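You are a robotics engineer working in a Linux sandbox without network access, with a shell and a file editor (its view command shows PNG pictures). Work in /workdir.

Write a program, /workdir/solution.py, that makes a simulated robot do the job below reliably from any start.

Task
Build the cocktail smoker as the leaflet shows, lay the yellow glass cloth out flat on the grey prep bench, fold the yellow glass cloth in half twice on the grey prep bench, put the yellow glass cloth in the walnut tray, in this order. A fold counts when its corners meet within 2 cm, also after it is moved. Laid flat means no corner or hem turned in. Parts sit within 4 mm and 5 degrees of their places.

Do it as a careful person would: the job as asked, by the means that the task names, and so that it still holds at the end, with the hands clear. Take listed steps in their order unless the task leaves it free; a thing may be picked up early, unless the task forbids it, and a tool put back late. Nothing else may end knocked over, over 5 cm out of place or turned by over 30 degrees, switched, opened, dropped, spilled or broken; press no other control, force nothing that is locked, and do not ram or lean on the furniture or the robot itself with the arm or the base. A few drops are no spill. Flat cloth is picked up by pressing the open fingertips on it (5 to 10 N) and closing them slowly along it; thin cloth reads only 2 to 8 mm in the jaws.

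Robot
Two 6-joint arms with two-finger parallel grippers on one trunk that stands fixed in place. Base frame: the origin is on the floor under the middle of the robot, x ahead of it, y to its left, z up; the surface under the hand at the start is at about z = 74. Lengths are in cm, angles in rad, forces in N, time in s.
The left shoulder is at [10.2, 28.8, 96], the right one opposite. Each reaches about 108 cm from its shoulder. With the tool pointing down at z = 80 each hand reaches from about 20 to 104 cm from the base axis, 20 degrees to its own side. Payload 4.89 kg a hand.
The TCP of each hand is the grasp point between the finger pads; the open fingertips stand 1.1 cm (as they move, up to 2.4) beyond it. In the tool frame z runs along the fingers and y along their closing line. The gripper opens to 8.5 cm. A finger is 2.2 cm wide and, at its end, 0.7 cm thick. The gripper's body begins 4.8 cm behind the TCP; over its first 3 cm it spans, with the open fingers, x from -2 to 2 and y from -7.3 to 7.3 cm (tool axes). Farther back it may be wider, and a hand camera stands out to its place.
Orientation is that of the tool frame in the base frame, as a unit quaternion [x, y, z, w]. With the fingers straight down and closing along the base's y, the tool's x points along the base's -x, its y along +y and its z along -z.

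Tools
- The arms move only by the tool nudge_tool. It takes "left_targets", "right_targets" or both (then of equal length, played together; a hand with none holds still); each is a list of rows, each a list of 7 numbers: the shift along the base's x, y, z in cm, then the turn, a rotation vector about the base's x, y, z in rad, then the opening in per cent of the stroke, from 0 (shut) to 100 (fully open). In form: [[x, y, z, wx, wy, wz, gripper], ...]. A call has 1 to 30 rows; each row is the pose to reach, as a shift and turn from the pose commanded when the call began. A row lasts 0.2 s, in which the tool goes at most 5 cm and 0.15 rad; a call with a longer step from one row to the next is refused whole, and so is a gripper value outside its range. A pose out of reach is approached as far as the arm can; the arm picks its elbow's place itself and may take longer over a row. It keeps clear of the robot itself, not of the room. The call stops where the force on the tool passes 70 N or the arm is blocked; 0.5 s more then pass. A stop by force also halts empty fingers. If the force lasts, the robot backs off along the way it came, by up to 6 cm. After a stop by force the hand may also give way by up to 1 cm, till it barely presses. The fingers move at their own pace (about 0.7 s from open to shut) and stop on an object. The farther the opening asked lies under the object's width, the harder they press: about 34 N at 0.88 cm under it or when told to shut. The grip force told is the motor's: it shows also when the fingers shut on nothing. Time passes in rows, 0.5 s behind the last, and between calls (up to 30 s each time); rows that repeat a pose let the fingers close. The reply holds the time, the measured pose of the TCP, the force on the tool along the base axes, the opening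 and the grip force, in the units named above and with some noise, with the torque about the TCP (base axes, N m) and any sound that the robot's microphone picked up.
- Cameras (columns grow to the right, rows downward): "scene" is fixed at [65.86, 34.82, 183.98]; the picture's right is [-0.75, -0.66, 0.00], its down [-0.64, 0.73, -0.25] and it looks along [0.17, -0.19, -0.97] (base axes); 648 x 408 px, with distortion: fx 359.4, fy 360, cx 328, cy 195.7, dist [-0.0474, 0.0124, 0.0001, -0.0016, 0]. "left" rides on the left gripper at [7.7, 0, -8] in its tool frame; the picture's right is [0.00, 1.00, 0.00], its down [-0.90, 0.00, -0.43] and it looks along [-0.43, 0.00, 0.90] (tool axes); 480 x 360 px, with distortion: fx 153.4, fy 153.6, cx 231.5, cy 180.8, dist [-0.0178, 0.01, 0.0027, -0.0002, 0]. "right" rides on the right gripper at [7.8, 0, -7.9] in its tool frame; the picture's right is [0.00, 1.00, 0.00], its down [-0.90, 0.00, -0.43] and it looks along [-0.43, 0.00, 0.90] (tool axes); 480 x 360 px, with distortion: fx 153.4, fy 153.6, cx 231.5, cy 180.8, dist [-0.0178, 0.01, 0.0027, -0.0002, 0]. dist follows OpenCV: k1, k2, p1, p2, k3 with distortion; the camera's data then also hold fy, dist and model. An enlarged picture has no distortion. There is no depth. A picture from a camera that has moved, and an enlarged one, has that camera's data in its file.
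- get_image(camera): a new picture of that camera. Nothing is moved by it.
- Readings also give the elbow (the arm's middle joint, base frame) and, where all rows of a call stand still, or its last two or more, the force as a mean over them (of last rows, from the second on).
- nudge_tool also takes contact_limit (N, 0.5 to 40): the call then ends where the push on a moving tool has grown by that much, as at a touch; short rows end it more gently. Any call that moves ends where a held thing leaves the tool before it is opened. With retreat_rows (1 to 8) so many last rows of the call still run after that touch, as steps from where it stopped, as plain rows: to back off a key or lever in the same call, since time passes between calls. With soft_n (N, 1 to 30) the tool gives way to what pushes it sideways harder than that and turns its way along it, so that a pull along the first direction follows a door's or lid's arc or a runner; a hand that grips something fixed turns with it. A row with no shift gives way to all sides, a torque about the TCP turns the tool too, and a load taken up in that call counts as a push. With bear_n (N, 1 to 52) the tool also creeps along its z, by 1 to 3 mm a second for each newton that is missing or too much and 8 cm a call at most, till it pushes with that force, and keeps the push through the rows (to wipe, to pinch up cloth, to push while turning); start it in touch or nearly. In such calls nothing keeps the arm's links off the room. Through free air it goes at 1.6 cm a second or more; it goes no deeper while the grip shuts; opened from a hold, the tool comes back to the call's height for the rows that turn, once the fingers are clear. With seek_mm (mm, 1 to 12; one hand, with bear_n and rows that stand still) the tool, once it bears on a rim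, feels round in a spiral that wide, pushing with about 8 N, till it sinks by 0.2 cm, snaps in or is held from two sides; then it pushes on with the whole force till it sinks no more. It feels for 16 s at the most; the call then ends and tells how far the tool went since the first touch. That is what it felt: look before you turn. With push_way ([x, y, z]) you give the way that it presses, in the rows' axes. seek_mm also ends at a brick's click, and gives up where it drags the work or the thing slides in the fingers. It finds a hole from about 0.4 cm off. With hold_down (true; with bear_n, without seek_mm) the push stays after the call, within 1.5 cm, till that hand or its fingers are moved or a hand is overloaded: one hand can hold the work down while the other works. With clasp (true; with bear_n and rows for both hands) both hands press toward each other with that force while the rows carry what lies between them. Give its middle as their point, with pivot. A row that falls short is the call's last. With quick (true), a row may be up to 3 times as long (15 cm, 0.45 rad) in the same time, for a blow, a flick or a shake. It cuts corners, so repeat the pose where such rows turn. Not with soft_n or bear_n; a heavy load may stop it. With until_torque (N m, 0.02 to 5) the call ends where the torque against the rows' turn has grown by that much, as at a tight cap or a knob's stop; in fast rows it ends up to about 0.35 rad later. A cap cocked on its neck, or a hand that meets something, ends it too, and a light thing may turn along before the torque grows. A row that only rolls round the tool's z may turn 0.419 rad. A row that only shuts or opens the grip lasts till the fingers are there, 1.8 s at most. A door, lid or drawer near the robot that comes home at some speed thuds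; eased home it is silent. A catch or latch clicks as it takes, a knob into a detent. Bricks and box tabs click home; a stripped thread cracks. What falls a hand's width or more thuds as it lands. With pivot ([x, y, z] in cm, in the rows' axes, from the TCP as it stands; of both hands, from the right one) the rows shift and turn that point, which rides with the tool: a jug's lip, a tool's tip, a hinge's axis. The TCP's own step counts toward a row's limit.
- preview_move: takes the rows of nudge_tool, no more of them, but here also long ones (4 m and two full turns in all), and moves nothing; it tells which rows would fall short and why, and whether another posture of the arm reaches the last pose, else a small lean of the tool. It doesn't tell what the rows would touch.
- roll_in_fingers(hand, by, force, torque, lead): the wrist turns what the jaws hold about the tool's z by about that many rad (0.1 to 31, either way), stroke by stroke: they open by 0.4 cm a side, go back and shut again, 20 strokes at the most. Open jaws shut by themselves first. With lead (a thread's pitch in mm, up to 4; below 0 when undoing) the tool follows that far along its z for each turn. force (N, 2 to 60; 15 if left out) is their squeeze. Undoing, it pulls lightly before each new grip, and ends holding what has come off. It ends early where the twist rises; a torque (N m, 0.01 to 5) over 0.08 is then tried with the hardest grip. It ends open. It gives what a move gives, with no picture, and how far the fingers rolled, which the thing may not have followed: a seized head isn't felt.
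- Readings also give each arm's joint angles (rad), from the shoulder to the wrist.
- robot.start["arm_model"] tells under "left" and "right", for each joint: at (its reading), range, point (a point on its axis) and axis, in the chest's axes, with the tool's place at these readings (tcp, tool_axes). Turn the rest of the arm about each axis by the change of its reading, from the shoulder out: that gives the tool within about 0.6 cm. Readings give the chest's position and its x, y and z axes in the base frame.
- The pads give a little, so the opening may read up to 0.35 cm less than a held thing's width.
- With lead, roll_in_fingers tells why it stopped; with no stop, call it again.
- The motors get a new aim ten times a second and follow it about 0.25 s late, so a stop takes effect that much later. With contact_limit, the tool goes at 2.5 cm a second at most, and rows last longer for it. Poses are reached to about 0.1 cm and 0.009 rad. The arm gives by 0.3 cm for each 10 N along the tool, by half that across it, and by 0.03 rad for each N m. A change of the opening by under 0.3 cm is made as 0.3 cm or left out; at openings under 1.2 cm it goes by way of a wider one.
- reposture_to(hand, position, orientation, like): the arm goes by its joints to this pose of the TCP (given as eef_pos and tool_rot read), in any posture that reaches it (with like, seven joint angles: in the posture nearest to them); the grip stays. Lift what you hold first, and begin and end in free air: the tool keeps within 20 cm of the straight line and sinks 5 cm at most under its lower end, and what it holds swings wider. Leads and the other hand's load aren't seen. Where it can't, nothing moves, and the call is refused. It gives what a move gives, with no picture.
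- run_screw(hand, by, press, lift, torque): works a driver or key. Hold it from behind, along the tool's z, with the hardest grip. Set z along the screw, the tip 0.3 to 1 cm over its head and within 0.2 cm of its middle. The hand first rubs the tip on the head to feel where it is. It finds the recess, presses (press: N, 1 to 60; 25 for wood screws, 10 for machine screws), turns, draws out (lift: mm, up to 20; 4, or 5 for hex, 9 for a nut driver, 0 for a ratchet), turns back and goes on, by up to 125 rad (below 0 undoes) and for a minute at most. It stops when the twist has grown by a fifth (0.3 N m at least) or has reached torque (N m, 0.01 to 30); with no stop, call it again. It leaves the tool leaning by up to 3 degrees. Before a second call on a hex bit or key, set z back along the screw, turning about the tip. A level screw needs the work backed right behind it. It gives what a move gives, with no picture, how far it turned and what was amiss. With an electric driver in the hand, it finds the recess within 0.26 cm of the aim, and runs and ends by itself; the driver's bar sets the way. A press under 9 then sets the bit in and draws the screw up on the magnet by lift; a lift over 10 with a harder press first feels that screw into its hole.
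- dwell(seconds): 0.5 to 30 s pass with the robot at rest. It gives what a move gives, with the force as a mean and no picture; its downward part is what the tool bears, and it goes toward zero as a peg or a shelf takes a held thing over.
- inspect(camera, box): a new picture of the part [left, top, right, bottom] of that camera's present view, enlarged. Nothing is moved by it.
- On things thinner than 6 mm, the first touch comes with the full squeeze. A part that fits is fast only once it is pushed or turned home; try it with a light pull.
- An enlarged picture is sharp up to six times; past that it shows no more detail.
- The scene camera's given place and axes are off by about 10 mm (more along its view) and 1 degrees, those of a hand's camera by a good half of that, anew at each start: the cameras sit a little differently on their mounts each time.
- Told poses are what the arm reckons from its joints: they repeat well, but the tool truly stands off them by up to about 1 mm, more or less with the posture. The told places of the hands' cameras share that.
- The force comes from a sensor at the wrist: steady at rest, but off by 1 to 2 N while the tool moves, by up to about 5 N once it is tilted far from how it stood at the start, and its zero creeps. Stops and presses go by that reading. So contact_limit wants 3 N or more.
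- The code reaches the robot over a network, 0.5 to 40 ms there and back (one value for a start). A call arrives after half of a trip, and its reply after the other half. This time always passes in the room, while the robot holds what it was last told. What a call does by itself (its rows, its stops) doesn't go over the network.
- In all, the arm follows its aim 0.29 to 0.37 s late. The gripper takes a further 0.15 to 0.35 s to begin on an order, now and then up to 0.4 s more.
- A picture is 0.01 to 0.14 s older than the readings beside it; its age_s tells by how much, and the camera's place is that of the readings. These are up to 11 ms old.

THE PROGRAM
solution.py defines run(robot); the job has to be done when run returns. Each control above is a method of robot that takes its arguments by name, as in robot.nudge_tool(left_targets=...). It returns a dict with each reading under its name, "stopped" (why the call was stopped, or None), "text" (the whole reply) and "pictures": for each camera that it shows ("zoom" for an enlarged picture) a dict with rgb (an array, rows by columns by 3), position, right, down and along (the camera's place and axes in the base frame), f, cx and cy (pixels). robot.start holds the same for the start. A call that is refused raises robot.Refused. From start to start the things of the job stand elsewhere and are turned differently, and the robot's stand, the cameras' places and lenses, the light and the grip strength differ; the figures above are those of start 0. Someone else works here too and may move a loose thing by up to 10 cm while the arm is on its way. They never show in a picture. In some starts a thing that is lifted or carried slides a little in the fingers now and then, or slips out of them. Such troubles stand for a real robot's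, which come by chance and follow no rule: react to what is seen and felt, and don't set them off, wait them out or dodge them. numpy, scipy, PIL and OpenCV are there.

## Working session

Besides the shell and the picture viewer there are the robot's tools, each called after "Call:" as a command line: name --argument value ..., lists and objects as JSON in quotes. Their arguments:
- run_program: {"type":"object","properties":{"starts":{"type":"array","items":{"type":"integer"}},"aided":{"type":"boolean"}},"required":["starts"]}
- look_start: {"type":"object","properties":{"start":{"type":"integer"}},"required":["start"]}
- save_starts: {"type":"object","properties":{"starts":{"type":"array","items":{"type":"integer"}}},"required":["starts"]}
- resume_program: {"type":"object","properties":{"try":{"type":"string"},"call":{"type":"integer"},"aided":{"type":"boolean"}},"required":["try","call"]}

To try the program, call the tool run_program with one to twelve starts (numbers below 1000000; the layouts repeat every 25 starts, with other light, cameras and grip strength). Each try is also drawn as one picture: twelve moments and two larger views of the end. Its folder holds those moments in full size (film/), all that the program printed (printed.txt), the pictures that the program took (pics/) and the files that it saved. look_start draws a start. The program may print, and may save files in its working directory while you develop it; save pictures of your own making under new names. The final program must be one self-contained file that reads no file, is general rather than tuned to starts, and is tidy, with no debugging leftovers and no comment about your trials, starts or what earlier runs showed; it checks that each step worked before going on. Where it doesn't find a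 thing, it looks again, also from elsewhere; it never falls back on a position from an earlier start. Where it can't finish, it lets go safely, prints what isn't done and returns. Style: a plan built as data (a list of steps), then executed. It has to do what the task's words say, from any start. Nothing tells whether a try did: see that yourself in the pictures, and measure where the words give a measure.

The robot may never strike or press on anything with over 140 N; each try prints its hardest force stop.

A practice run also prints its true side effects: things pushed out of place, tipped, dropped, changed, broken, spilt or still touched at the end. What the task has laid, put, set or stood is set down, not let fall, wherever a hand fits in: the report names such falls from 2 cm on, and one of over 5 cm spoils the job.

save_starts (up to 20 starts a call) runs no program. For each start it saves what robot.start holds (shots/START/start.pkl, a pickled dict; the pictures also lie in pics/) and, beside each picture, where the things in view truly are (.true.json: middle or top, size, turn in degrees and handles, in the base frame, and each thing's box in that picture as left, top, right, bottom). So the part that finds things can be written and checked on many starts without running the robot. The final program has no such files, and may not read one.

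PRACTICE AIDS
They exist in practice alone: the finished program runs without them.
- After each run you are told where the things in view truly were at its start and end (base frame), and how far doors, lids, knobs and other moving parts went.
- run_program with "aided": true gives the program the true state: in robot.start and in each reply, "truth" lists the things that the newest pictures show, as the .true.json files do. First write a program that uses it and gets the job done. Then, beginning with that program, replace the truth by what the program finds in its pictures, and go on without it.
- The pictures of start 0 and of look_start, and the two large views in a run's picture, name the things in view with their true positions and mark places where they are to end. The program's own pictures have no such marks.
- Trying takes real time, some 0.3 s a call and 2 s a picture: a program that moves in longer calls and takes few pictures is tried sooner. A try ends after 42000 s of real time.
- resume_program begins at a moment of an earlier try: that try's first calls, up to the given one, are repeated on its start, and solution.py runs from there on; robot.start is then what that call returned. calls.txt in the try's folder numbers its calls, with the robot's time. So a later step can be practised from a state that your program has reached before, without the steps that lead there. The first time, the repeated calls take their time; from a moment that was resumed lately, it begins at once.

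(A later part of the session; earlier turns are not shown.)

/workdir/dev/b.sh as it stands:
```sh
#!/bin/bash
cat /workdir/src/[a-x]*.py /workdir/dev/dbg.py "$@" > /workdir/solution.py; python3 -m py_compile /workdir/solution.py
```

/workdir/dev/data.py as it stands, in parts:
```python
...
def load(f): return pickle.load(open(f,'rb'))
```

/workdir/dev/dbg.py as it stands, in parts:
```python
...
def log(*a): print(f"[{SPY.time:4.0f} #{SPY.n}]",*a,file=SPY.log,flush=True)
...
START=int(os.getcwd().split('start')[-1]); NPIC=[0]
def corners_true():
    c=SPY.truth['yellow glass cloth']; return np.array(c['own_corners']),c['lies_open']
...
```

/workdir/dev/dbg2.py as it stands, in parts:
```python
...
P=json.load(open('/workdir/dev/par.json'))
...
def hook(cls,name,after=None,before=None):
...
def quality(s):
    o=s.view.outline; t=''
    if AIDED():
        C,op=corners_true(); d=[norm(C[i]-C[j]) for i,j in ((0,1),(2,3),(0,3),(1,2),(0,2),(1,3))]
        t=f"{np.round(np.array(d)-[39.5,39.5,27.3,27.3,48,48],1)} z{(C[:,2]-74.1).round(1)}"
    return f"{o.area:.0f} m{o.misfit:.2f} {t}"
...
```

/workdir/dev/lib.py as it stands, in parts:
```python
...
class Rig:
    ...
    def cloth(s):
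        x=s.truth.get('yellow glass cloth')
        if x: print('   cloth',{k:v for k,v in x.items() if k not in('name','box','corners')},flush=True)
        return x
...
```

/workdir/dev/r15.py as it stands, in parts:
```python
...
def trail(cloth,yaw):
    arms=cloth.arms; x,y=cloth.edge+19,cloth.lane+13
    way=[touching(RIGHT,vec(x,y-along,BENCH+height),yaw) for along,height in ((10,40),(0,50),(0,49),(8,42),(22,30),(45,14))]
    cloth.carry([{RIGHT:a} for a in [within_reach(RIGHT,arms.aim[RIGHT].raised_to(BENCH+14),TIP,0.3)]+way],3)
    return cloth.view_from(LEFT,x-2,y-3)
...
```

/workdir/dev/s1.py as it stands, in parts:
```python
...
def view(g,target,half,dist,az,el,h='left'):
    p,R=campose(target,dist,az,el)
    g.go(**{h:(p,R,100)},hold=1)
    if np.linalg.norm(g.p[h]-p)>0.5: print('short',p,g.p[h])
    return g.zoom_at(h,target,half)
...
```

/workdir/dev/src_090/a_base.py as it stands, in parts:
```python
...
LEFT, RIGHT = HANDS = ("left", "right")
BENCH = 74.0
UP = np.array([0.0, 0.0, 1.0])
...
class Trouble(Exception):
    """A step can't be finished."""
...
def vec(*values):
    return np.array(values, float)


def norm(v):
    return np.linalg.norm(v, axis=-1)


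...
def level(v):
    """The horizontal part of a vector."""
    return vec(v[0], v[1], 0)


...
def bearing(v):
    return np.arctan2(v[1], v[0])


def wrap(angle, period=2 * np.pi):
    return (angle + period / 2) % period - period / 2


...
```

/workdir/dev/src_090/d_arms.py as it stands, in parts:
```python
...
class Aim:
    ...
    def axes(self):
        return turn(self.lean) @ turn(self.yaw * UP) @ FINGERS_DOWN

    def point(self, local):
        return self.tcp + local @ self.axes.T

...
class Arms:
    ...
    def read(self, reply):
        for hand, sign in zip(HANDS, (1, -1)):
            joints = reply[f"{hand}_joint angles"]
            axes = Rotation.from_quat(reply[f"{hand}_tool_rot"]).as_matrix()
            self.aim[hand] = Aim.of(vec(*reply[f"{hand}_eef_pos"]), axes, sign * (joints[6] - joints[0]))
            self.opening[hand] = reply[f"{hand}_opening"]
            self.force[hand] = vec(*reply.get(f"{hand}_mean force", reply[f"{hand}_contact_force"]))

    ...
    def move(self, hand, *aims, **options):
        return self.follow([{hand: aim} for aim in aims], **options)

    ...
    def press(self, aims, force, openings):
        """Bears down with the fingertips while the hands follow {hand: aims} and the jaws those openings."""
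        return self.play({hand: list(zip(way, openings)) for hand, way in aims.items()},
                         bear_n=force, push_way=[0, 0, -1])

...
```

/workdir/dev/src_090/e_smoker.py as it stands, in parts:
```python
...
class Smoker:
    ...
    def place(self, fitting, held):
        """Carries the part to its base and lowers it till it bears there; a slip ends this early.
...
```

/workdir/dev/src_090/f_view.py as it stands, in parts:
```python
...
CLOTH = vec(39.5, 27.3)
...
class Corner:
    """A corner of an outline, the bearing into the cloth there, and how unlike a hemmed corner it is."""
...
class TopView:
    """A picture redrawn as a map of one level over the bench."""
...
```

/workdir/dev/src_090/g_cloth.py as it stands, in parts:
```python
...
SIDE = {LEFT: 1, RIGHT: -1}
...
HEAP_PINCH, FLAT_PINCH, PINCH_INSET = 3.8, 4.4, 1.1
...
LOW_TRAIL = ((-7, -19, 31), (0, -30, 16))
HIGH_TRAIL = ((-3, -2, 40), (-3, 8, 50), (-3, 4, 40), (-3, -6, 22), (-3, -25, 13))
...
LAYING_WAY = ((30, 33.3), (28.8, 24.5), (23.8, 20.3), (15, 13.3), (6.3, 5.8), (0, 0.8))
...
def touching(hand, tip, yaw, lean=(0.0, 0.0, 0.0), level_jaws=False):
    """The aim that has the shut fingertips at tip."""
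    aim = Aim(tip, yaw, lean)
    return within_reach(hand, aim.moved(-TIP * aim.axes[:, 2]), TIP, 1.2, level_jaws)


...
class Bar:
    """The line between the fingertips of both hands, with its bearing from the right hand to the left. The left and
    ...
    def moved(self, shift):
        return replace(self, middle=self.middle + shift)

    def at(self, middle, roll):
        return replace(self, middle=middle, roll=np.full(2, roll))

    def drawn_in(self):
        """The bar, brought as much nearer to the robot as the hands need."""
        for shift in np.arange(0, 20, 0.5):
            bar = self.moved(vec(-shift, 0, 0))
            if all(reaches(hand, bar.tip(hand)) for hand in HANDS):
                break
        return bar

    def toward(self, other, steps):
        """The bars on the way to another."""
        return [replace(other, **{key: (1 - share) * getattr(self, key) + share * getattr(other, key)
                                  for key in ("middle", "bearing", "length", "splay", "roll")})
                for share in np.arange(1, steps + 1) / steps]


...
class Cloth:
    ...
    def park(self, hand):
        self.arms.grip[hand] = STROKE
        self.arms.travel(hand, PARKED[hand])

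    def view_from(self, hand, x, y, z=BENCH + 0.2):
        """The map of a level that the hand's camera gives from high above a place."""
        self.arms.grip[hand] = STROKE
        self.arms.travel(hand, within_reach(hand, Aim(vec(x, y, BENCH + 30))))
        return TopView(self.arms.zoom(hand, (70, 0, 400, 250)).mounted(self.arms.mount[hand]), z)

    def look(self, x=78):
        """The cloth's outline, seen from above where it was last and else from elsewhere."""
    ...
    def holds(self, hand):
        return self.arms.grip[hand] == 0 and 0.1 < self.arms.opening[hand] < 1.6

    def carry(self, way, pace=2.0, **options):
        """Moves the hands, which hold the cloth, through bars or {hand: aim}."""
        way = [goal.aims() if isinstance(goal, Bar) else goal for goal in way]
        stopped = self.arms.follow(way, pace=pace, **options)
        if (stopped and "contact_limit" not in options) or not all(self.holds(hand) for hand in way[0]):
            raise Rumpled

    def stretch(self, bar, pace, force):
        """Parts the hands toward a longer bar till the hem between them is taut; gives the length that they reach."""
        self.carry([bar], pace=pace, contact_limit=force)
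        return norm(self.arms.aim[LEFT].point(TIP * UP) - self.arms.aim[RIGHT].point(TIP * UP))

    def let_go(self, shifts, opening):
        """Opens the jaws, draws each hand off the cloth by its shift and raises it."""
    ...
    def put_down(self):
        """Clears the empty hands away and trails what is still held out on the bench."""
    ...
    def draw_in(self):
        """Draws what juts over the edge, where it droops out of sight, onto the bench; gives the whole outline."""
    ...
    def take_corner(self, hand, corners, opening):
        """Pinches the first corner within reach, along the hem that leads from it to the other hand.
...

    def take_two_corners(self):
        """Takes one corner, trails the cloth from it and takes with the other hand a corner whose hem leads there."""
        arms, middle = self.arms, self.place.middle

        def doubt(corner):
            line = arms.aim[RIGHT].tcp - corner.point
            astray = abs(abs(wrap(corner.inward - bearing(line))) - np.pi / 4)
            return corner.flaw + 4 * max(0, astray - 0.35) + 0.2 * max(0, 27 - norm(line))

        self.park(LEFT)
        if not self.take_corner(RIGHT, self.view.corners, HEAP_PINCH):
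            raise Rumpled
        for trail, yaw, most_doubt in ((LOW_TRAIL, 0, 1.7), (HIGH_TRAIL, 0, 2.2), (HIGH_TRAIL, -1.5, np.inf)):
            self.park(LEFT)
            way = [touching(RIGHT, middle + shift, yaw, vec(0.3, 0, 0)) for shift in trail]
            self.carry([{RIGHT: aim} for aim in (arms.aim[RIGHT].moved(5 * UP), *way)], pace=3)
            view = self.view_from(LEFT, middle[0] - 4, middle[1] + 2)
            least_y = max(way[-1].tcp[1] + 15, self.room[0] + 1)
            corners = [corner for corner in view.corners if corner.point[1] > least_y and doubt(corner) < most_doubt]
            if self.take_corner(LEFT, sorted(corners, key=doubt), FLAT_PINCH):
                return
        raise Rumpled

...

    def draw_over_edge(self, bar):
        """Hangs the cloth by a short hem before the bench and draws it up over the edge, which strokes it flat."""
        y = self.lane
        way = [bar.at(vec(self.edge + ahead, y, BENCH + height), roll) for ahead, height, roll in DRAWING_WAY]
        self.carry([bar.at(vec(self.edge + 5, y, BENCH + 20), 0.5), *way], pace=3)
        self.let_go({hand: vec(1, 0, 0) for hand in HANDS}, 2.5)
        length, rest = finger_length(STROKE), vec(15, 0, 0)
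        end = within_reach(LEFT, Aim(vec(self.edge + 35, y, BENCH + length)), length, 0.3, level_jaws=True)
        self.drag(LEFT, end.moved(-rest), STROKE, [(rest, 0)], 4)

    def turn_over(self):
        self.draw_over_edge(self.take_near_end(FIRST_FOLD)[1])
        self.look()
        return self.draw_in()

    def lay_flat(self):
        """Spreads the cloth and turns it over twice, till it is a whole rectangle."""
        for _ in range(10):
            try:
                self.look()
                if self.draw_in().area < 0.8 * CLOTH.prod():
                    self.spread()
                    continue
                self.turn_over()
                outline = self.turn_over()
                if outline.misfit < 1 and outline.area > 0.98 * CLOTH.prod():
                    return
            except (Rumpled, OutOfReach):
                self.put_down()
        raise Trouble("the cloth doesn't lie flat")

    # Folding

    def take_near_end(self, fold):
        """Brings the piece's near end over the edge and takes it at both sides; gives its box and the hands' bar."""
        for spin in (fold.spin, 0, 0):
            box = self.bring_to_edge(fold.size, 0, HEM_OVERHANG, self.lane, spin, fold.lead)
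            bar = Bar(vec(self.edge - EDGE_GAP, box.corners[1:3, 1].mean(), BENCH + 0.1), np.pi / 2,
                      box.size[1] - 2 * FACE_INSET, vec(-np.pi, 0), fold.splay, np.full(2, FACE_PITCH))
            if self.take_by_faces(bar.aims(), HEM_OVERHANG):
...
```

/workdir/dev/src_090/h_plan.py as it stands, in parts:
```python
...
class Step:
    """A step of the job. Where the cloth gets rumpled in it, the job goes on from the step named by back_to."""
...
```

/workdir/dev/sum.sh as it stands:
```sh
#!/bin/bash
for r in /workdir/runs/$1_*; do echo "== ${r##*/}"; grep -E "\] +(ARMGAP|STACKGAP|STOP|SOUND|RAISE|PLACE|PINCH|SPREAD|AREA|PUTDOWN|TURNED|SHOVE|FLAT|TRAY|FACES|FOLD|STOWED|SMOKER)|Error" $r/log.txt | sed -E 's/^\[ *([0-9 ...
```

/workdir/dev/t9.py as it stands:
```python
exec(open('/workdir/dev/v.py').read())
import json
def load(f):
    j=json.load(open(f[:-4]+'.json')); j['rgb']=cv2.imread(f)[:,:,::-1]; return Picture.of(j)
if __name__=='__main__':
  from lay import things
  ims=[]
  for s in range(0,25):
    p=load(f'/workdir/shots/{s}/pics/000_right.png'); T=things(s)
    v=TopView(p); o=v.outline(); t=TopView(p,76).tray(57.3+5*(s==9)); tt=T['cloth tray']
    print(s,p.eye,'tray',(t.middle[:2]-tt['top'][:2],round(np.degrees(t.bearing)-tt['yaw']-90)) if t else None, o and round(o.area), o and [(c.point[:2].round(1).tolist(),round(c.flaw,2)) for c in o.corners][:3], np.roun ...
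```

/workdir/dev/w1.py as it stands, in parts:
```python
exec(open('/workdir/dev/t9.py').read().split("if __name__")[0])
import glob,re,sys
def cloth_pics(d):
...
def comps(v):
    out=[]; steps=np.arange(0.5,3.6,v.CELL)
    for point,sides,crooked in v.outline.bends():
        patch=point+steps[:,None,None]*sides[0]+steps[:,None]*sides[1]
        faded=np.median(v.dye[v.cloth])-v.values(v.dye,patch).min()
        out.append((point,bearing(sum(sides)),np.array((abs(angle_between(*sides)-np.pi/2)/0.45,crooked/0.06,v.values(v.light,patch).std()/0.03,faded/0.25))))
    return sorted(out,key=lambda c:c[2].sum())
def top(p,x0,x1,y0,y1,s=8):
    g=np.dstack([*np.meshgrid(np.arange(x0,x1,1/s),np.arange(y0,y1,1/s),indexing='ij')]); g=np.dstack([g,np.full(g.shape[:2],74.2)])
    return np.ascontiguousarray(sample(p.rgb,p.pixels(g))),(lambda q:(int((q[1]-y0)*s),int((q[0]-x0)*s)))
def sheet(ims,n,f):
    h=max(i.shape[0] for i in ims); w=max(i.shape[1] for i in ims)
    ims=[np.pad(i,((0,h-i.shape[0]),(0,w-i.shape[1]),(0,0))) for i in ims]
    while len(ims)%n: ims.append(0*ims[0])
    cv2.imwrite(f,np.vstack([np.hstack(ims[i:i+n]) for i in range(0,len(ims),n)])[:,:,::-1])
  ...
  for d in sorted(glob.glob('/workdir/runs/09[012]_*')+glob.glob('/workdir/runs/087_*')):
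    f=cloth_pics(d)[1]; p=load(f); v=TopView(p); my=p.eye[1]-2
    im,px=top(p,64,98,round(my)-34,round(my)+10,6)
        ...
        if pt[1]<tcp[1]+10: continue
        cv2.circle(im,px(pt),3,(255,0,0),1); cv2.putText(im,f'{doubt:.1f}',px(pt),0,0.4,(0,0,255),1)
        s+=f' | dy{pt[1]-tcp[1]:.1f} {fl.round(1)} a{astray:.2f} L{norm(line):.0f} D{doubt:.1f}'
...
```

View /tmp/a.png

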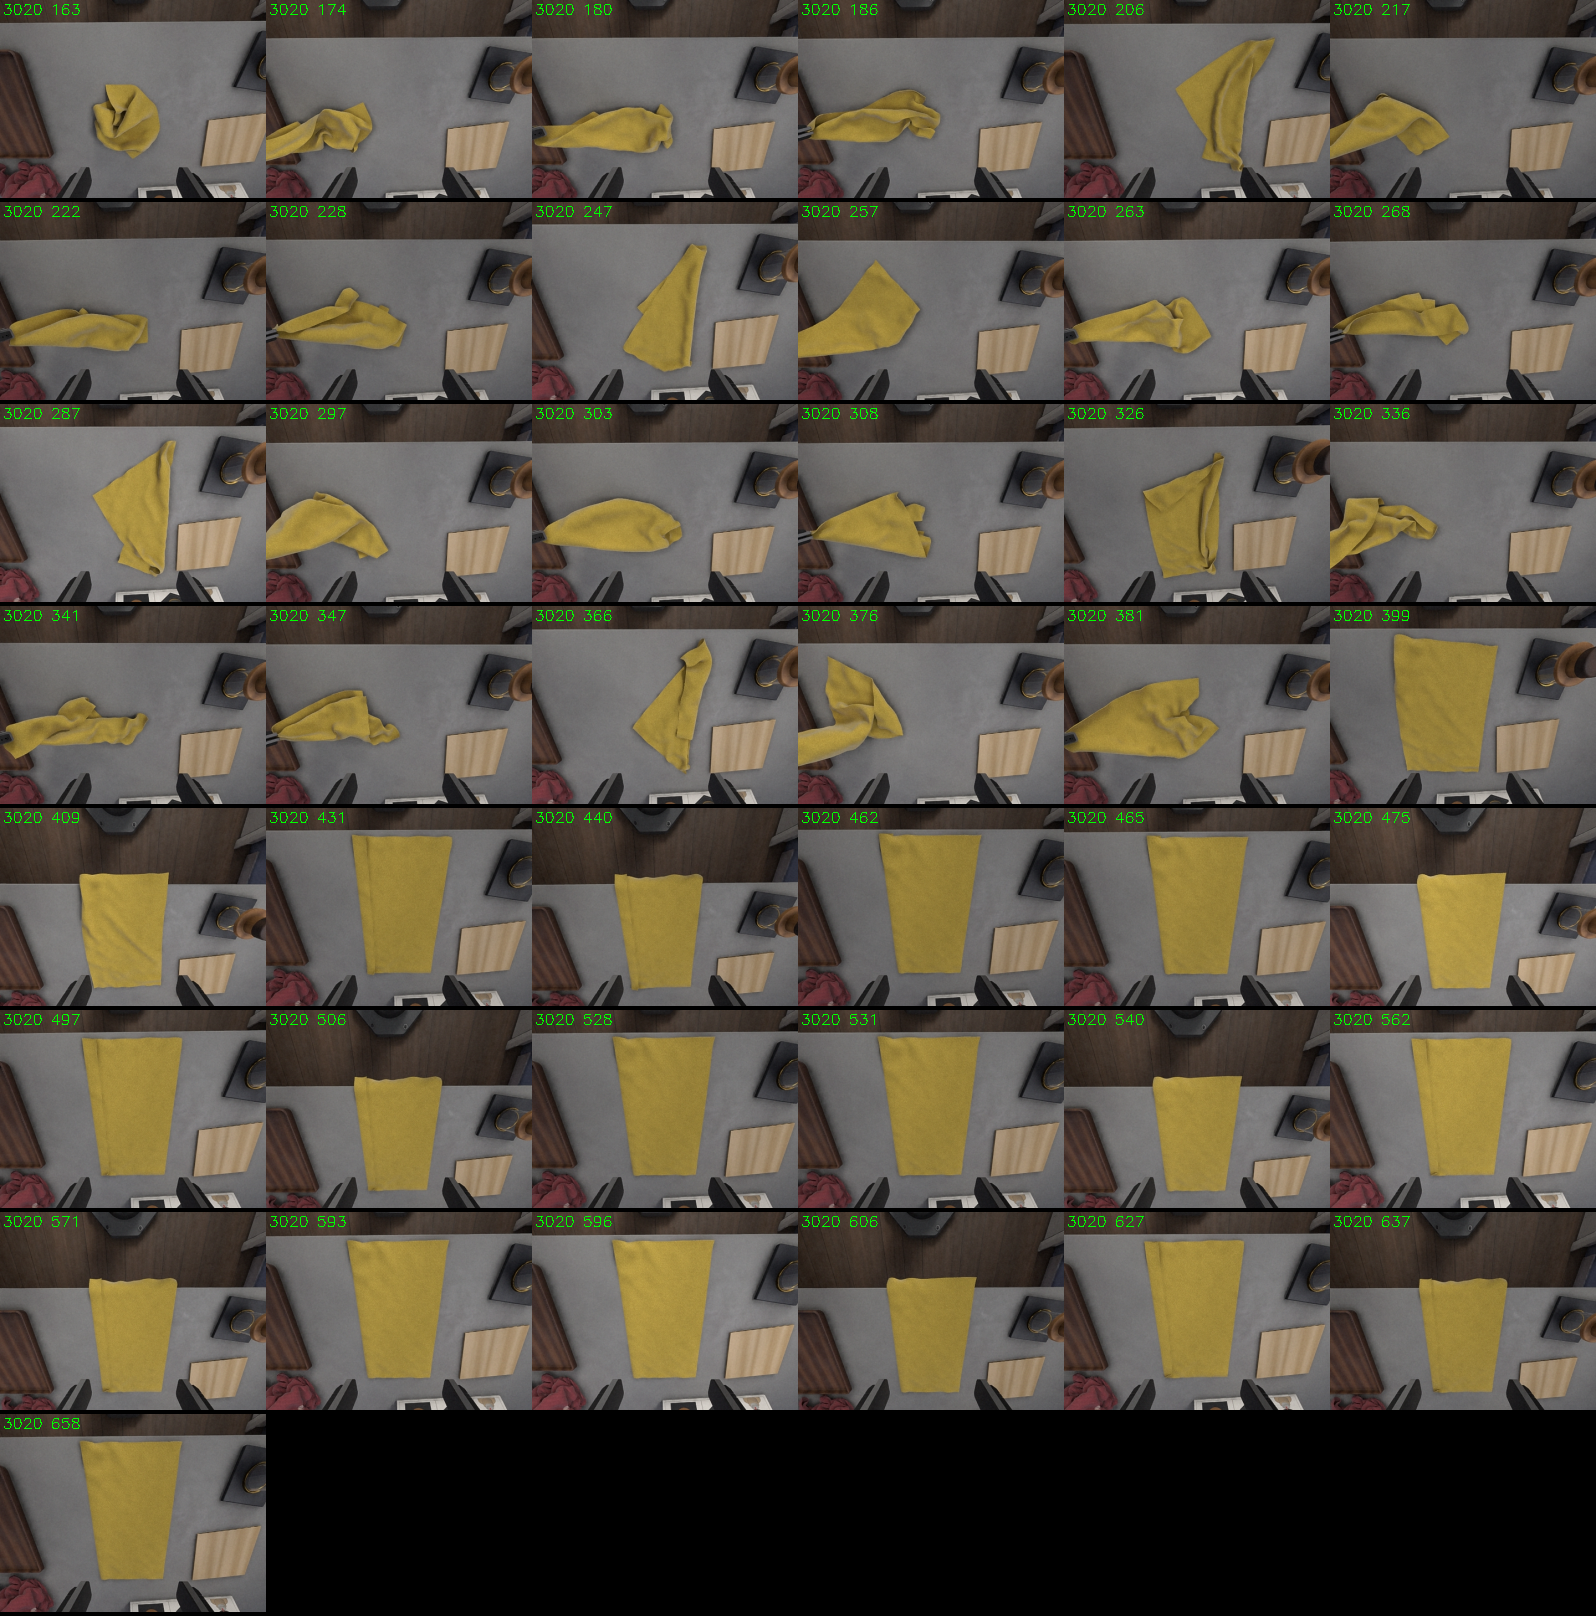

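```bash
cd /workdir && for r in 074 081 082 083 084 085 086 087 090 091 092; do echo $r $(for d in runs/${r}_*; do ls $d/pics 2>/dev/null | wc -l; done); done; df -h /workdir | tail -1; cat dev/r3.py; sed -i "s|^    f=cloth_pics(d)\[1\]|    if not glob.glob(d+'/pics/*_left.png') or len(cloth_pics(d))<2: continue\n    f=cloth_pics(d)[1]|" dev/w1.py; sed -i 's|/tmp/a.png|/tmp/c.png|' dev/w1.py; python3 dev/w1.py
```

```text
074 0 0 0 0 0 0 0 0 0 0
081 0 0 0 0 0 0 0 0 0 0
082 0 0 0 0 0 0 0 0 0 0 0 0
083 0 0 0 0 0 0 0 0 0 0
084 0 0 0 0 0 0
085 0 0 0 0 0 0
086 0 0 0 0 0 0 0 0 0 0 0 0
087 0 0 0 0 0 0 0 0 0 0 0 0
090 166 168 202 168 248 164 164 168 164 206 166 206
091 162 188 158 202 158 158 200 158 200 204 160 196
092 168 196 162 212 158 182 172 158 206 162 162 200
/dev/vda        252G  3.5G   78G   5% /

VAR=[(2.5,1.0,4.4),(2.5,1.5,4.4),(1.5,1.5,3.0),(2.0,1.2,3.4),(1.5,1.0,3.0),(2.5,1.2,3.2)][START%6]
def begin(robot):
    global SPY
    robot=SPY=Spy(robot)
    arms=Arms(robot); smoker=Smoker(arms); cloth=Cloth(arms)
    arms.travel(RIGHT,PARKED[RIGHT])
    robot.get_image(camera='scene'); slate=vec(*SPY.truth['serving slate']['centre'])
    smoker.true_camera(Pose(at_height(slate,75.4),UP))
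    cloth.choose_place(slate)
    return cloth
def run(robot):
    try:
        cloth=begin(robot); log(VAR)
        cloth.look()
        cloth.spread(); o=cloth.look(); print(VAR,round(o.area),gaps())
    except Exception as e: print('TROUBLE',repr(e)); log(traceback.format_exc())
2201  | dy21.0 [0.1 0.3 0.5 0.1] a0.01 L30 D1.0 | dy18.9 [0.2 1.6 6.  1.3] a0.02 L27 D9.1
2202  | dy21.7 [0.  0.3 0.3 0. ] a0.11 L30 D0.6 | dy22.4 [0.7 2.6 5.5 1. ] a0.08 L31 D9.9
2204  | dy24.7 [0.  0.5 0.5 0.1] a0.30 L33 D1.1 | dy21.5 [0.1 2.3 4.3 1.5] a0.16 L29 D8.1
2205  | dy25.1 [0.1 0.2 0.5 0.1] a0.18 L34 D0.9 | dy25.6 [0.5 2.7 5.5 1.2] a0.17 L32 D9.8
2208  | dy23.4 [0.  0.3 0.4 0.1] a0.16 L31 D0.8
2210  | dy20.8 [ 0.   0.3  0.4 -0. ] a0.14 L30 D0.6
2213  | dy21.7 [0.1 0.4 0.4 0. ] a0.20 L31 D0.9
2214  | dy22.0 [ 0.   0.3  0.4 -0. ] a0.01 L31 D0.8
2216  | dy21.8 [0.  0.2 0.5 0.2] a0.06 L32 D1.0 | dy27.8 [0.  2.  6.9 1.2] a0.09 L34 D10.1
2218  | dy22.4 [0.  0.2 0.4 0.1] a0.07 L31 D0.8 | dy22.7 [0.8 2.4 5.6 1.3] a0.05 L31 D10.1
2220  | dy24.4 [0.1 0.4 0.9 0. ] a0.06 L31 D1.3 | dy17.8 [0.4 3.  4.2 1.3] a0.08 L27 D8.9
2223  | dy24.8 [0.  0.3 0.5 0.1] a0.23 L33 D0.9 | dy24.3 [0.4 2.8 5.2 1.1] a0.12 L32 D9.6
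3000  | dy22.9 [ 0.   0.3  0.4 -0. ] a0.13 L31 D0.7 | dy18.4 [0.1 3.2 4.3 1.2] a0.08 L28 D8.7
3001  | dy23.1 [0.  0.4 0.4 0. ] a0.01 L31 D0.8 | dy22.9 [0.  3.  3.7 1.2] a0.17 L31 D7.9
3002  | dy24.8 [0.  0.4 0.3 0.1] a0.23 L34 D0.9 | dy24.9 [0.7 2.4 4.5 1.2] a0.19 L32 D8.7
3003  | dy24.4 [0.  0.4 0.6 0.2] a0.23 L33 D1.2 | dy23.5 [0.9 2.  3.2 1.2] a0.23 L31 D7.2
3004  | dy22.1 [0.1 0.3 0.6 0. ] a0.05 L30 D1.0 | dy18.4 [0.5 2.  6.3 1.4] a0.15 L27 D10.3
3005  | dy23.0 [0.  0.3 0.4 0. ] a0.08 L32 D0.8 | dy24.4 [0.1 2.5 4.9 1.3] a0.10 L32 D8.8
3006  | dy23.0 [0.1 0.3 0.5 0.1] a0.05 L31 D0.9
3007  | dy24.8 [0.  0.2 0.4 0.1] a0.16 L33 D0.7
3008  | dy22.9 [ 0.1  0.2  0.5 -0. ] a0.05 L31 D0.8
3009  | dy21.6 [0.  0.2 0.4 0.1] a0.12 L29 D0.8 | dy11.3 [1.  3.  2.9 1.3] a0.06 L26 D8.3
3010  | dy21.3 [0.  0.4 0.5 0.3] a0.04 L31 D1.2 | dy26.3 [0.4 1.6 5.5 1.2] a0.19 L33 D8.7
3011  | dy21.2 [0.1 0.2 0.4 0.1] a0.04 L31 D0.8 | dy24.4 [0.8 2.1 7.3 1.1] a0.12 L31 D11.2
3012  | dy23.7 [0.  0.2 0.4 0.1] a0.06 L31 D0.8 | dy22.0 [0.1 2.5 4.1 1.3] a0.07 L30 D8.0
3013  | dy20.0 [0.1 0.1 0.4 0.1] a0.04 L29 D0.8
3014  | dy20.9 [0.1 0.3 0.4 0.1] a0.01 L30 D0.9
3015  | dy22.8 [0.  0.3 0.5 0.2] a0.06 L31 D1.0 | dy22.6 [0.4 3.4 5.6 1.3] a0.06 L31 D10.8
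3016  | dy21.3 [0.  0.3 0.5 0.2] a0.13 L32 D0.9 | dy26.9 [0.4 1.1 6.4 1.3] a0.14 L33 D9.1
3017  | dy21.8 [ 0.1  0.3  1.3 -0. ] a0.04 L29 D1.7
3019  | dy23.9 [ 0.   0.3  0.4 -0.1] a0.02 L33 D0.7
3020  | dy22.8 [ 0.1  0.2  1.8 -0.1] a0.06 L30 D2.0 | dy18.1 [0.5 1.6 6.2 1.3] a0.06 L28 D9.6
3021  | dy24.0 [0.  0.6 0.4 0.2] a0.41 L32 D1.4 | dy19.5 [0.2 2.8 4.2 1.3] a0.19 L28 D8.5
3022  | dy23.0 [0.  0.3 0.9 0. ] a0.15 L30 D1.3
3023  | dy22.8 [0.  0.3 0.4 0.1] a0.17 L31 D0.8
```

```bash
cd /workdir && python3 - <<'E'
import numpy as np
for s in (3001,3002):
    L=[l.split() for l in open(f'/workdir/runs/091_start{s}/calls.txt')]
    t=np.array([float(l[1]) for l in L]); print(s,t[172],np.diff(t)[172:194].round(1))
E
cat > dev/w2.py <<'E'
exec(open('/workdir/dev/w1.py').read().split("\nif __name__")[0])
ims=[]
for d,ns in (('092_start3020',(180,186,217,222,228,257,263,268,297,303,308,336,341,347,376,381)),('092_start3017',(180,186,217,222,228,257,263,268,297)),('091_start3001',(247,300,306,311))):
  for n in ns:
    p=load(f'/workdir/runs/{d}/pics/{n}_zoom.png'); v=TopView(p); my=p.eye[1]-2
    im,px=top(p,60,96,round(my)-30,round(my)+22,6)
    tcp=vec(79.1,my-30-0.7,92.3) if n in (217,257,297,336,376,300) else vec(76.1,my-25.7,89.3); s=''
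    for pt,inw,fl in comps(v)[:4]:
        line=tcp-pt; astray=abs(abs(wrap(inw-bearing(line)))-np.pi/4)
        doubt=fl.sum()+4*max(0,astray-.35)+.2*max(0,27-norm(line))
        if doubt>7: continue
        cv2.circle(im,px(pt),3,(255,0,0),1); cv2.putText(im,f'{doubt:.1f}',px(pt),0,0.4,(0,0,255),1)
        s+=f' | dy{pt[1]-tcp[1]:.0f} {fl.round(1)} a{astray:.2f} L{norm(line):.0f} D{doubt:.1f}'
    print(d[-4:],n,s); cv2.putText(im,f'{d[-4:]} {n}',(2,12),0,0.45,(0,255,0),1); ims.append(im)
sheet(ims,5,'/tmp/d.png')
E
python3 dev/w2.py
```

```text
3001 336.6 [4.7 4.7 3.  4.1 3.5 1.2 2.8 2.  2.5 1.1 5.2 6.7 1.1 1.8 2.1 1.5 4.6 1.7
 3.3 0.  3.3 6.1]
3002 336.1 [4.5 4.9 3.1 4.  3.5 1.3 6.6 3.1 2.1 2.2 1.5 1.5 5.1 5.6 2.5 1.7 4.9 1.3
 1.7 3.  0.1 1.7]
3020 180  | dy-11 [0.3 1.5 2.  0.8] a0.23 L19 D6.2 | dy27 [0.4 0.9 3.2 0.5] a0.76 L32 D6.8 | dy29 [1.3 1.4 2.4 1.3] a0.43 L35 D6.6
3020 186  | dy29 [0.2 1.4 1.8 0.9] a0.06 L33 D4.2 | dy31 [1.  0.8 3.5 1.4] a0.40 L35 D6.9
3020 217  | dy29 [0.1 0.5 0.7 0.2] a0.71 L34 D2.8 | dy17 [0.3 1.3 0.7 1. ] a0.18 L28 D3.3 | dy-15 [1.7 0.7 1.1 0.9] a0.73 L27 D6.1
3020 222  | dy27 [1.5 1.  1.3 0.9] a0.02 L33 D4.7 | dy34 [0.  0.7 3.3 1.3] a0.31 L38 D5.4 | dy33 [0.8 0.3 3.8 0.8] a0.15 L36 D5.6
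3020 228  | dy31 [0.4 0.3 2.6 0.9] a0.31 L35 D4.2 | dy29 [0.  0.8 2.4 1.1] a0.08 L34 D4.3 | dy25 [0.4 2.3 1.9 1.1] a0.07 L30 D5.7
3020 257  | dy30 [0.4 0.9 1.1 0.3] a0.60 L36 D3.8 | dy-14 [1.2 0.5 0.7 0.5] a0.74 L25 D4.9 | dy19 [0.2 0.9 2.  0.2] a0.07 L32 D3.3
3020 263  | dy33 [0.4 0.7 1.1 0.3] a0.74 L37 D4.0 | dy16 [1.5 0.8 1.7 1.1] a0.32 L23 D5.9
3020 268  | dy23 [0.1 0.4 1.9 0.3] a0.49 L29 D3.2 | dy25 [1.  0.9 1.2 0.6] a0.24 L30 D3.6 | dy30 [0.1 2.  1.5 1.3] a0.44 L34 D5.3
3020 297  | dy30 [0.2 0.4 0.6 0.5] a0.77 L36 D3.3 | dy25 [1.1 0.8 1.  0.6] a0.28 L33 D3.6 | dy-15 [1.5 0.4 1.2 0.8] a0.73 L26 D5.6
3020 303  | dy34 [0.8 0.8 2.3 1. ] a0.48 L38 D5.4
3020 308  | dy27 [0.2 0.9 1.6 0.6] a0.53 L31 D4.1 | dy29 [0.7 1.6 1.7 1.2] a0.12 L33 D5.2 | dy18 [0.9 1.3 3.6 0.7] a0.01 L25 D7.0
3020 336  | dy-0 [1.2 0.6 1.8 0.6] a0.27 L21 D5.5 | dy26 [0.5 0.3 2.8 0.5] a0.60 L31 D5.2 | dy-16 [2.3 0.4 1.7 0.6] a0.69 L29 D6.3 | dy23 [0.9 1.2 3.2 0.7] a0.28 L29 D6.0
3020 341  | dy-13 [0.1 0.7 3.  0.3] a0.40 L24 D4.9 | dy28 [0.3 1.3 2.3 1.2] a0.09 L33 D5.2 | dy15 [1.2 1.4 2.3 0.9] a0.04 L23 D6.7 | dy-16 [0.2 0.9 4.6 0.4] a0.11 L23 D6.9
3020 347 
3020 376  | dy7 [0.3 0.7 0.9 0.6] a0.03 L28 D2.5 | dy-15 [1.6 0.4 0.5 0.8] a0.78 L27 D5.0 | dy24 [0.1 0.8 1.6 0.9] a0.22 L31 D3.5 | dy-10 [1.5 0.4 0.9 1.2] a0.13 L21 D5.3
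3020 381  | dy29 [0.1 0.5 0.7 0.1] a0.30 L35 D1.3 | dy36 [0.1 0.4 1.2 1.1] a0.65 L39 D4.0
3017 180  | dy8 [0.  0.6 2.1 0.1] a0.04 L18 D4.7 | dy-15 [0.9 1.1 1.  0.2] a0.32 L22 D4.3 | dy31 [1.  0.8 1.5 0.7] a0.42 L36 D4.3
3017 186  | dy23 [0.3 1.1 2.6 0.9] a0.08 L30 D4.9
3017 217  | dy15 [0.1 0.4 0.6 0.4] a0.40 L26 D1.9 | dy25 [0.3 0.5 1.1 0.8] a0.11 L32 D2.6 | dy-14 [1.8 0.2 0.9 0.5] a0.71 L26 D5.1 | dy-0 [0.  0.5 3.3 0.8] a0.36 L20 D6.1
3017 222  | dy8 [0.4 0.3 1.5 0.8] a0.02 L21 D4.2 | dy32 [0.3 0.7 2.4 1.1] a0.52 L37 D5.2 | dy-17 [1.1 1.1 1.9 0.6] a0.69 L25 D6.5
3017 228  | dy13 [0.8 0.8 2.3 0.5] a0.24 L23 D5.2 | dy25 [0.3 0.8 3.  1.1] a0.15 L31 D5.3
3017 257  | dy4 [0.2 0.6 1.2 0.7] a0.27 L20 D4.0 | dy8 [1.  1.  2.  0.7] a0.18 L21 D5.9 | dy17 [0.3 0.5 4.3 0.6] a0.30 L25 D6.1
3017 263  | dy12 [0.  0.4 1.2 0.4] a0.02 L21 D3.3 | dy34 [1.4 0.9 1.4 1.5] a0.25 L39 D5.2
3017 268  | dy27 [0.1 0.8 1.3 0.6] a0.27 L31 D2.8 | dy27 [0.5 1.  2.  0.7] a0.48 L33 D4.7 | dy18 [0.7 0.6 2.4 0.5] a0.03 L24 D4.8
3017 297  | dy20 [0.3 0.5 0.5 0.4] a0.16 L34 D1.7 | dy-16 [1.3 0.4 0.5 1. ] a0.67 L29 D4.5 | dy29 [1.1 0.4 1.4 0.4] a0.51 L35 D3.8
3001 247  | dy25 [0.1 0.6 1.1 0.4] a0.67 L29 D3.5
3001 300  | dy21 [0.1 0.3 1.4 0.3] a0.71 L30 D3.4 | dy10 [0.2 0.5 1.1 0.6] a0.07 L26 D2.6
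3001 306  | dy30 [0.  0.6 3.7 0.7] a0.28 L35 D5.0
3001 311  | dy17 [0.3 0.7 1.1 0.5] a0.91 L24 D5.4 | dy31 [0.4 0.9 0.7 0.9] a0.39 L36 D3.2 | dy30 [0.1 0.8 2.  0.2] a0.18 L34 D3.0
```

View /tmp/d.png

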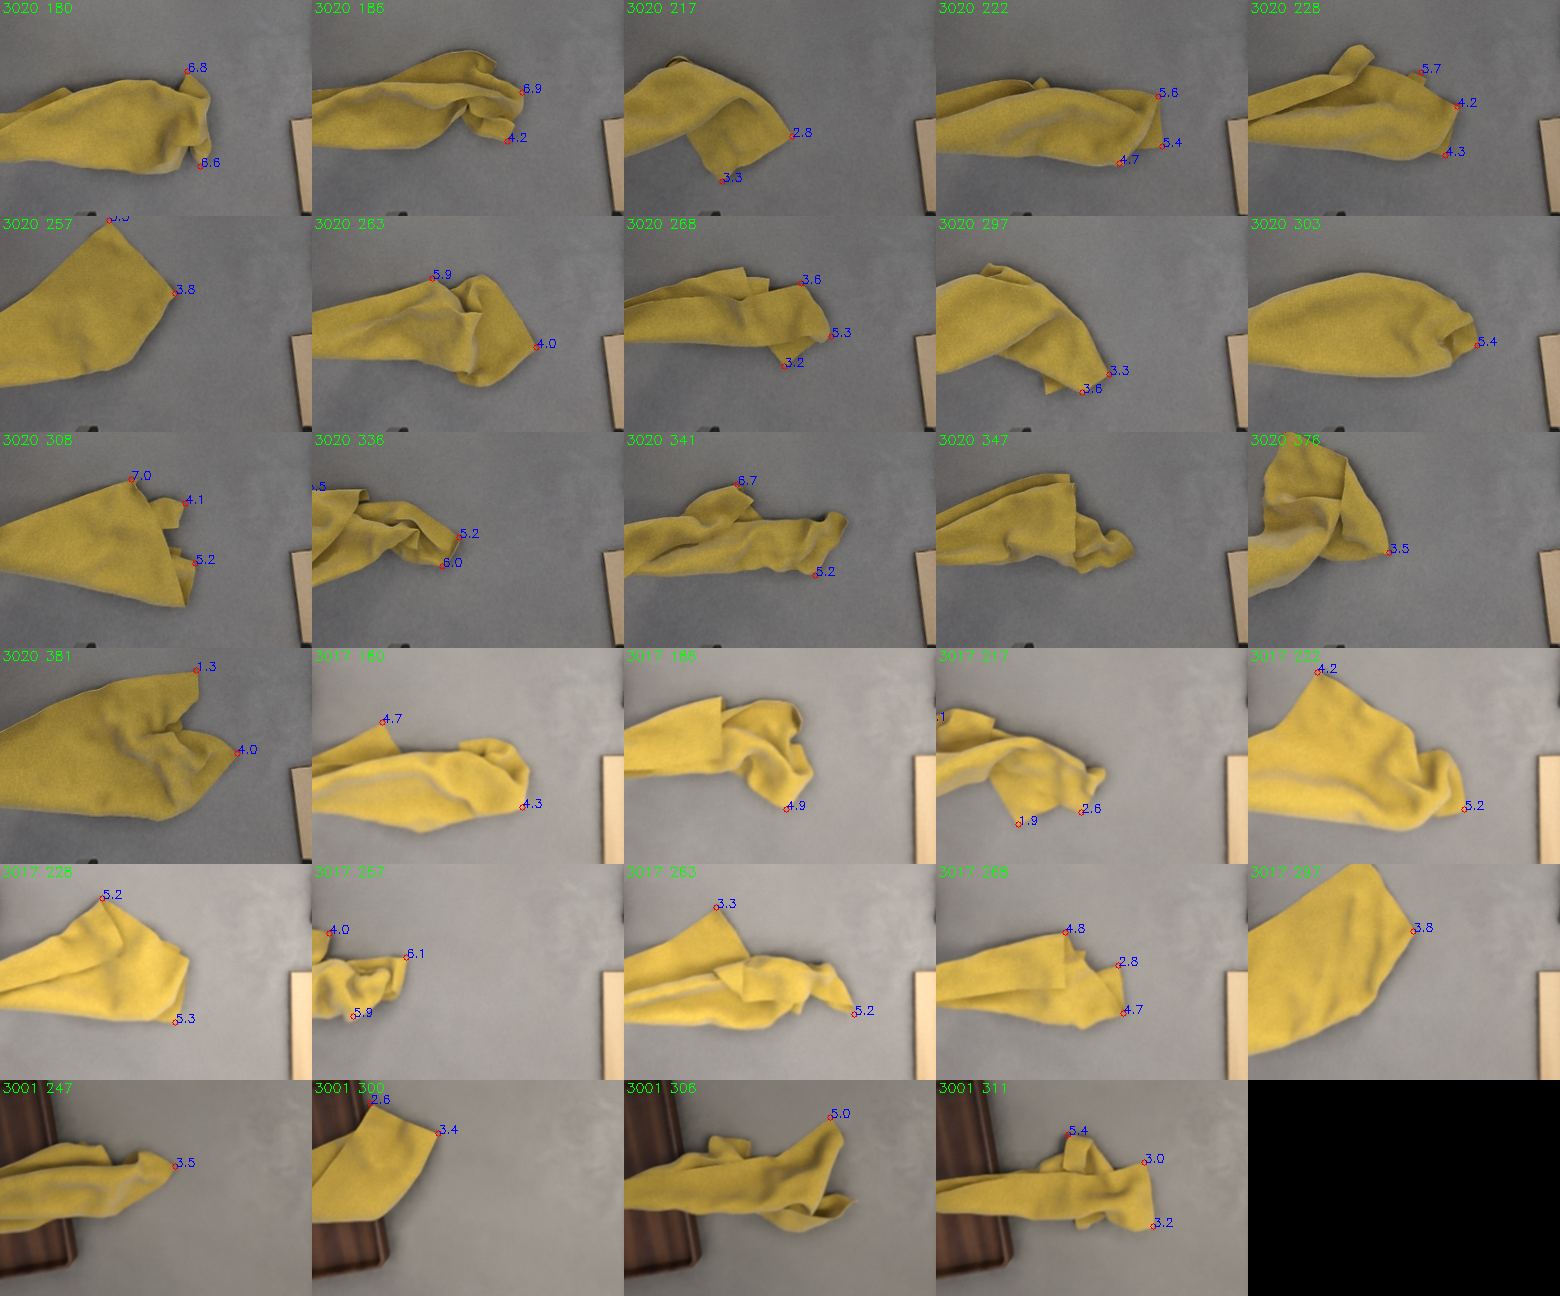

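View /workdir/runs/091_start3001/film/06_365s.png

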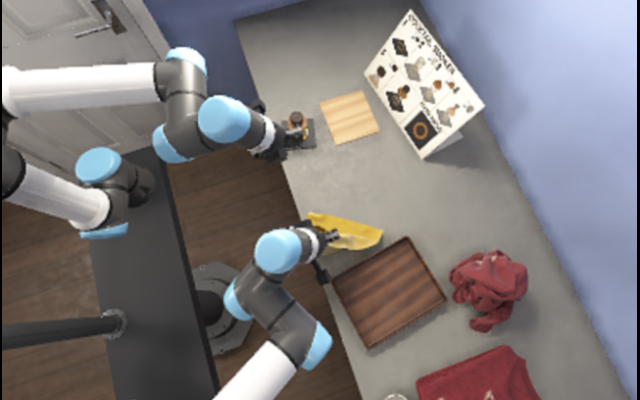

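```bash
cd /workdir && python3 - <<'E'
s=open('src/g_cloth.py').read()
a=s.index('    def take_two_corners(self):'); b=s.index('    def draw_over_edge(self, bar):')
new='''    def trail(self, way):
        """Draws the cloth along behind the corner that the right hand holds."""
        self.park(LEFT)
        aims = [touching(RIGHT, self.place.middle + shift, 0, vec(0.3, 0, 0)) for shift in way]
        self.carry([{RIGHT: aim} for aim in (self.arms.aim[RIGHT].moved(5 * UP), *aims)], pace=3)

    def free_corners(self):
        """The corners that the left hand can get at while the right one holds the cloth."""
        middle, holder = self.place.middle, self.arms.aim[RIGHT].tcp
        least_y = max(holder[1] + 10, self.room[0] + 1)
        return [corner for corner in self.view_from(LEFT, middle[0] - 4, middle[1] + 2).corners
                if corner.point[1] > least_y and norm(level(corner.point - holder)) > 17]

    def doubt(self, corner):
        """How unlikely it is that a hem leads from this corner to the right hand."""
        line = self.arms.aim[RIGHT].tcp - corner.point
        astray = abs(abs(wrap(corner.inward - bearing(line))) - np.pi / 4)
        return corner.flaw + 4 * max(0, astray - 0.35) + 0.2 * max(0, 27 - norm(line))

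    def take_next_corner(self, corners, most_doubt):
        likely = [corner for corner in corners if self.doubt(corner) < most_doubt]
        return self.take_corner(LEFT, sorted(likely, key=self.doubt), FLAT_PINCH)

    def hold_taut(self, longest):
        """Lifts the cloth with both hands and parts them till it is taut; gives their bar."""
        bar = Bar(vec(self.edge + 15, self.place.middle[1] - 6, BENCH + 30), np.pi / 2, 17,
                  np.full(2, -np.pi / 2), vec(0.3, 0.3), vec(0, 0))
        self.carry([bar], pace=3)
        return replace(bar, length=self.stretch(replace(bar, length=longest), 0.32, 3.5) - 1)

    def fan_out(self):
        """Lays the cloth down from its two far ends, which brings its other corners out; the left hand lets go."""
        bar = self.hold_taut(norm(CLOTH) - 6)
        end = bar.at(vec(self.edge + 33, self.place.middle[1] - 24 + bar.length / 2, BENCH), 0)
        way = [end.moved(vec(-behind, 0, height)) for behind, height in LAYING_WAY]
        self.carry([bar, *way[:-1]], pace=1.5)
        self.carry([{LEFT: way[-2].moved(vec(0, -1, -4.5)).aims()[LEFT]}], pace=1.5)
        self.let_go({LEFT: vec(0, 1, 0)}, 3)

    def take_two_corners(self):
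        """Takes one corner and draws the cloth out from it, ever further, till the other hand finds the next one."""
        self.park(LEFT)
        if not self.take_corner(RIGHT, self.view.corners, HEAP_PINCH):
            raise Rumpled
        for way, most_doubt in ((LOW_TRAIL, 3), (HIGH_TRAIL, 2.2)):
            self.trail(way)
            corners = self.free_corners()
            if self.take_next_corner(corners, most_doubt):
                return
        if self.take_corner(LEFT, sorted(corners, key=lambda corner: corner.flaw - corner.point[1]), FLAT_PINCH):
            self.fan_out()
        if not self.take_next_corner(self.free_corners(), np.inf):
            raise Rumpled

    def spread(self):
        """Takes two corners, stretches the hem between them and lays the cloth down from it."""
        self.take_two_corners()
        bar = self.hold_taut(CLOTH[0] - 4)
        if bar.length < CLOTH[1]:
            self.draw_over_edge(bar)
        else:
            self.lay_sideways(bar)

    def lay_sideways(self, bar):
        """Lays the cloth down on its place from a long hem."""
        arms, hem = self.arms, self.place.middle + vec(0, CLOTH[1] / 2 - 1.5, 0)
        end = Bar(hem, 0, bar.length + 0.5, bar.twist, vec(0, 0), vec(0, -0.55))
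        way = [end.moved(vec(0, -behind, height)).drawn_in() for behind, height in LAYING_WAY]
        self.carry([bar, *bar.toward(replace(way[0], length=bar.length), 10)], pace=2.5)
        self.carry(way[1:], pace=1.5)
        # Opening while they bear down and part, the jaws draw their pleats out
        openings = vec(0, 0, 1.2, 2.3, 3.4, 4.5, 5.4)
        arms.press({hand: [arms.aim[hand].moved(vec(0.37 * SIDE[hand] * opening, 0, 0)) for opening in openings]
                    for hand in HANDS}, 4, openings)
        self.let_go({hand: -3 * arms.aim[hand].axes[:, 2] for hand in HANDS}, openings[-1])

'''
s=s[:a]+new+s[b:]
a=s.index('    def lay_flat(self):'); b=s.index('    # Folding')
s=s[:a]+'''    def lay_flat(self):
        """Spreads the cloth and turns it over twice, till it is a whole rectangle.
        The more often turning it over has failed to open it, the sooner it is spread anew."""
        failures = 0
        for _ in range(14):
            try:
                self.look()
                if self.draw_in().area < (0.8 + 0.15 * failures) * CLOTH.prod():
                    failures = 0
                    self.spread()
                    continue
                failures += 1
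                self.turn_over()
                outline = self.turn_over()
                if outline.misfit < 1 and outline.area > 0.98 * CLOTH.prod():
                    return
            except (Rumpled, OutOfReach):
                self.put_down()
        raise Trouble("the cloth doesn't lie flat")

'''+s[b:]
open('src/g_cloth.py','w').write(s)
E
cat dev/r4.py | head -16; cat dev/r17.py; grep -n "def links" dev/*.py
```

```text
def begin(robot):
    global SPY
    robot=SPY=Spy(robot)
    arms=Arms(robot); smoker=Smoker(arms); cloth=Cloth(arms,smoker); f=f'/workdir/dev/state_{START}.pkl'
    if (robot.start['time']>1 or P.get('quick')) and os.path.exists(f):
        arms.mount[LEFT],cloth.edge,cloth.room,cloth.stack,m=pickle.load(open(f,'rb')); cloth.place=Box(m,0,CLOTH); cloth.lane=cloth.free_y(min(5,cloth.stack[1]-31),CLOTH[1]/2+2); return cloth
    arms.travel(RIGHT,PARKED[RIGHT])
    robot.get_image(camera='scene'); slate=vec(*SPY.truth['serving slate']['centre'])
    smoker.true_camera(Pose(at_height(slate,75.4),UP))
    cloth.choose_place()
    try: pickle.dump((arms.mount[LEFT],cloth.edge,cloth.room,cloth.stack,cloth.place.middle),open(f,'wb'))
    except Exception as e: log(e)
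    return cloth
def rel(pairs):
    C,_=corners_true(); return ' '.join(str(np.round(C[i]-C[j],1)) for i,j in pairs)
_run=run
def added(s,r,f): log('ADDED',f.part.name)
hook(Smoker,'add',added)
hook(Smoker,'pick',lambda s,r,part,g,p,**k:log('PICK',part.name,r is not None))
def built(s):
    SPY.get_image(camera='scene'); log('SMOKER',stack_errors() if AIDED() else ''); CHECK[0]=1
hook(Cloth,'choose_place',lambda s,r:pickle.dump((s.arms.mount[LEFT],s.edge,s.room,s.stack,s.place.middle),open(f'/workdir/dev/state_{START}.pkl','wb')),built)
def run(robot):
    global SPY
    robot=SPY=Spy(robot)
    try: _run(robot)
    except Exception as e: print('CRASH',repr(e)); log(traceback.format_exc())
dev/caps.py:4:def links(hand,aim):
dev/r4.py:17:def links(hand,aim):
```

```bash
cd /workdir && cat > dev/r27.py <<'E'
def fan_hook(s,r): log('FAN')
hook(Cloth,'fan_out',fan_hook)
hook(Cloth,'hold_taut',lambda s,r,l:log('TAUT',round(r.length,1)))
hook(Cloth,'trail',lambda s,r,w:log('TRAIL'))
def fc(s,r):
    C=corners_true()[0]
    log('CORNERS',' '.join(f"{s.doubt(c):.1f}:c{norm(C-c.point).argmin()}@{norm(C-c.point).min():.0f}" for c in sorted(r,key=s.doubt)[:3]))
hook(Cloth,'free_corners',fc)
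_mp=make_plan
def drill(cloth):
    rng=np.random.default_rng(START); arms=cloth.arms
    for k in range(P.get('n',2)):
        kind=(START+k)%2
        try:
            o=cloth.look(); m=o.rim.mean(0)+level(rng.uniform(-1,1,2))*(9 if k else 3)
            cloth.park(LEFT)
            if kind and k:
                cloth.take_corner(RIGHT,[cloth.view.corners[rng.integers(min(4,len(cloth.view.corners)))]],HEAP_PINCH)
            else:
                cloth.take_corner(RIGHT,[Corner(m,rng.uniform(-1,1),0)] if k else cloth.view.corners[kind:],HEAP_PINCH)
                p=cloth.place.middle
                arms.move(RIGHT,*[touching(RIGHT,p+vec(*d),0) for d in ((0,0,25),(0,0,44),(rng.uniform(-4,4),rng.uniform(-4,4),5))],pace=3); cloth.let_go({RIGHT:np.zeros(3)},3)
        except Trouble as e: log('scenario',repr(e))
        cloth.put_down(); log('HEAP',kind)
        for i in range(5):
            try:
                cloth.look()
                if cloth.draw_in().area>0.8*CLOTH.prod(): log('SOLVED',i,quality(cloth)); break
                if i<4: cloth.spread()
            except (Rumpled,OutOfReach): cloth.put_down()
def make_plan(smoker,cloth):
    return _mp(smoker,cloth)[:7]+[Step('drill',drill,(cloth,))]
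E
sed -i 's/(ARMGAP|/(FAN|TAUT|TRAIL|CORNERS|HEAP|SOLVED|SHORT|ARMGAP|/' dev/sum.sh; dev/b.sh dev/r4.py dev/dbg2.py dev/r17.py dev/r27.py
```

```text
(no output)
```

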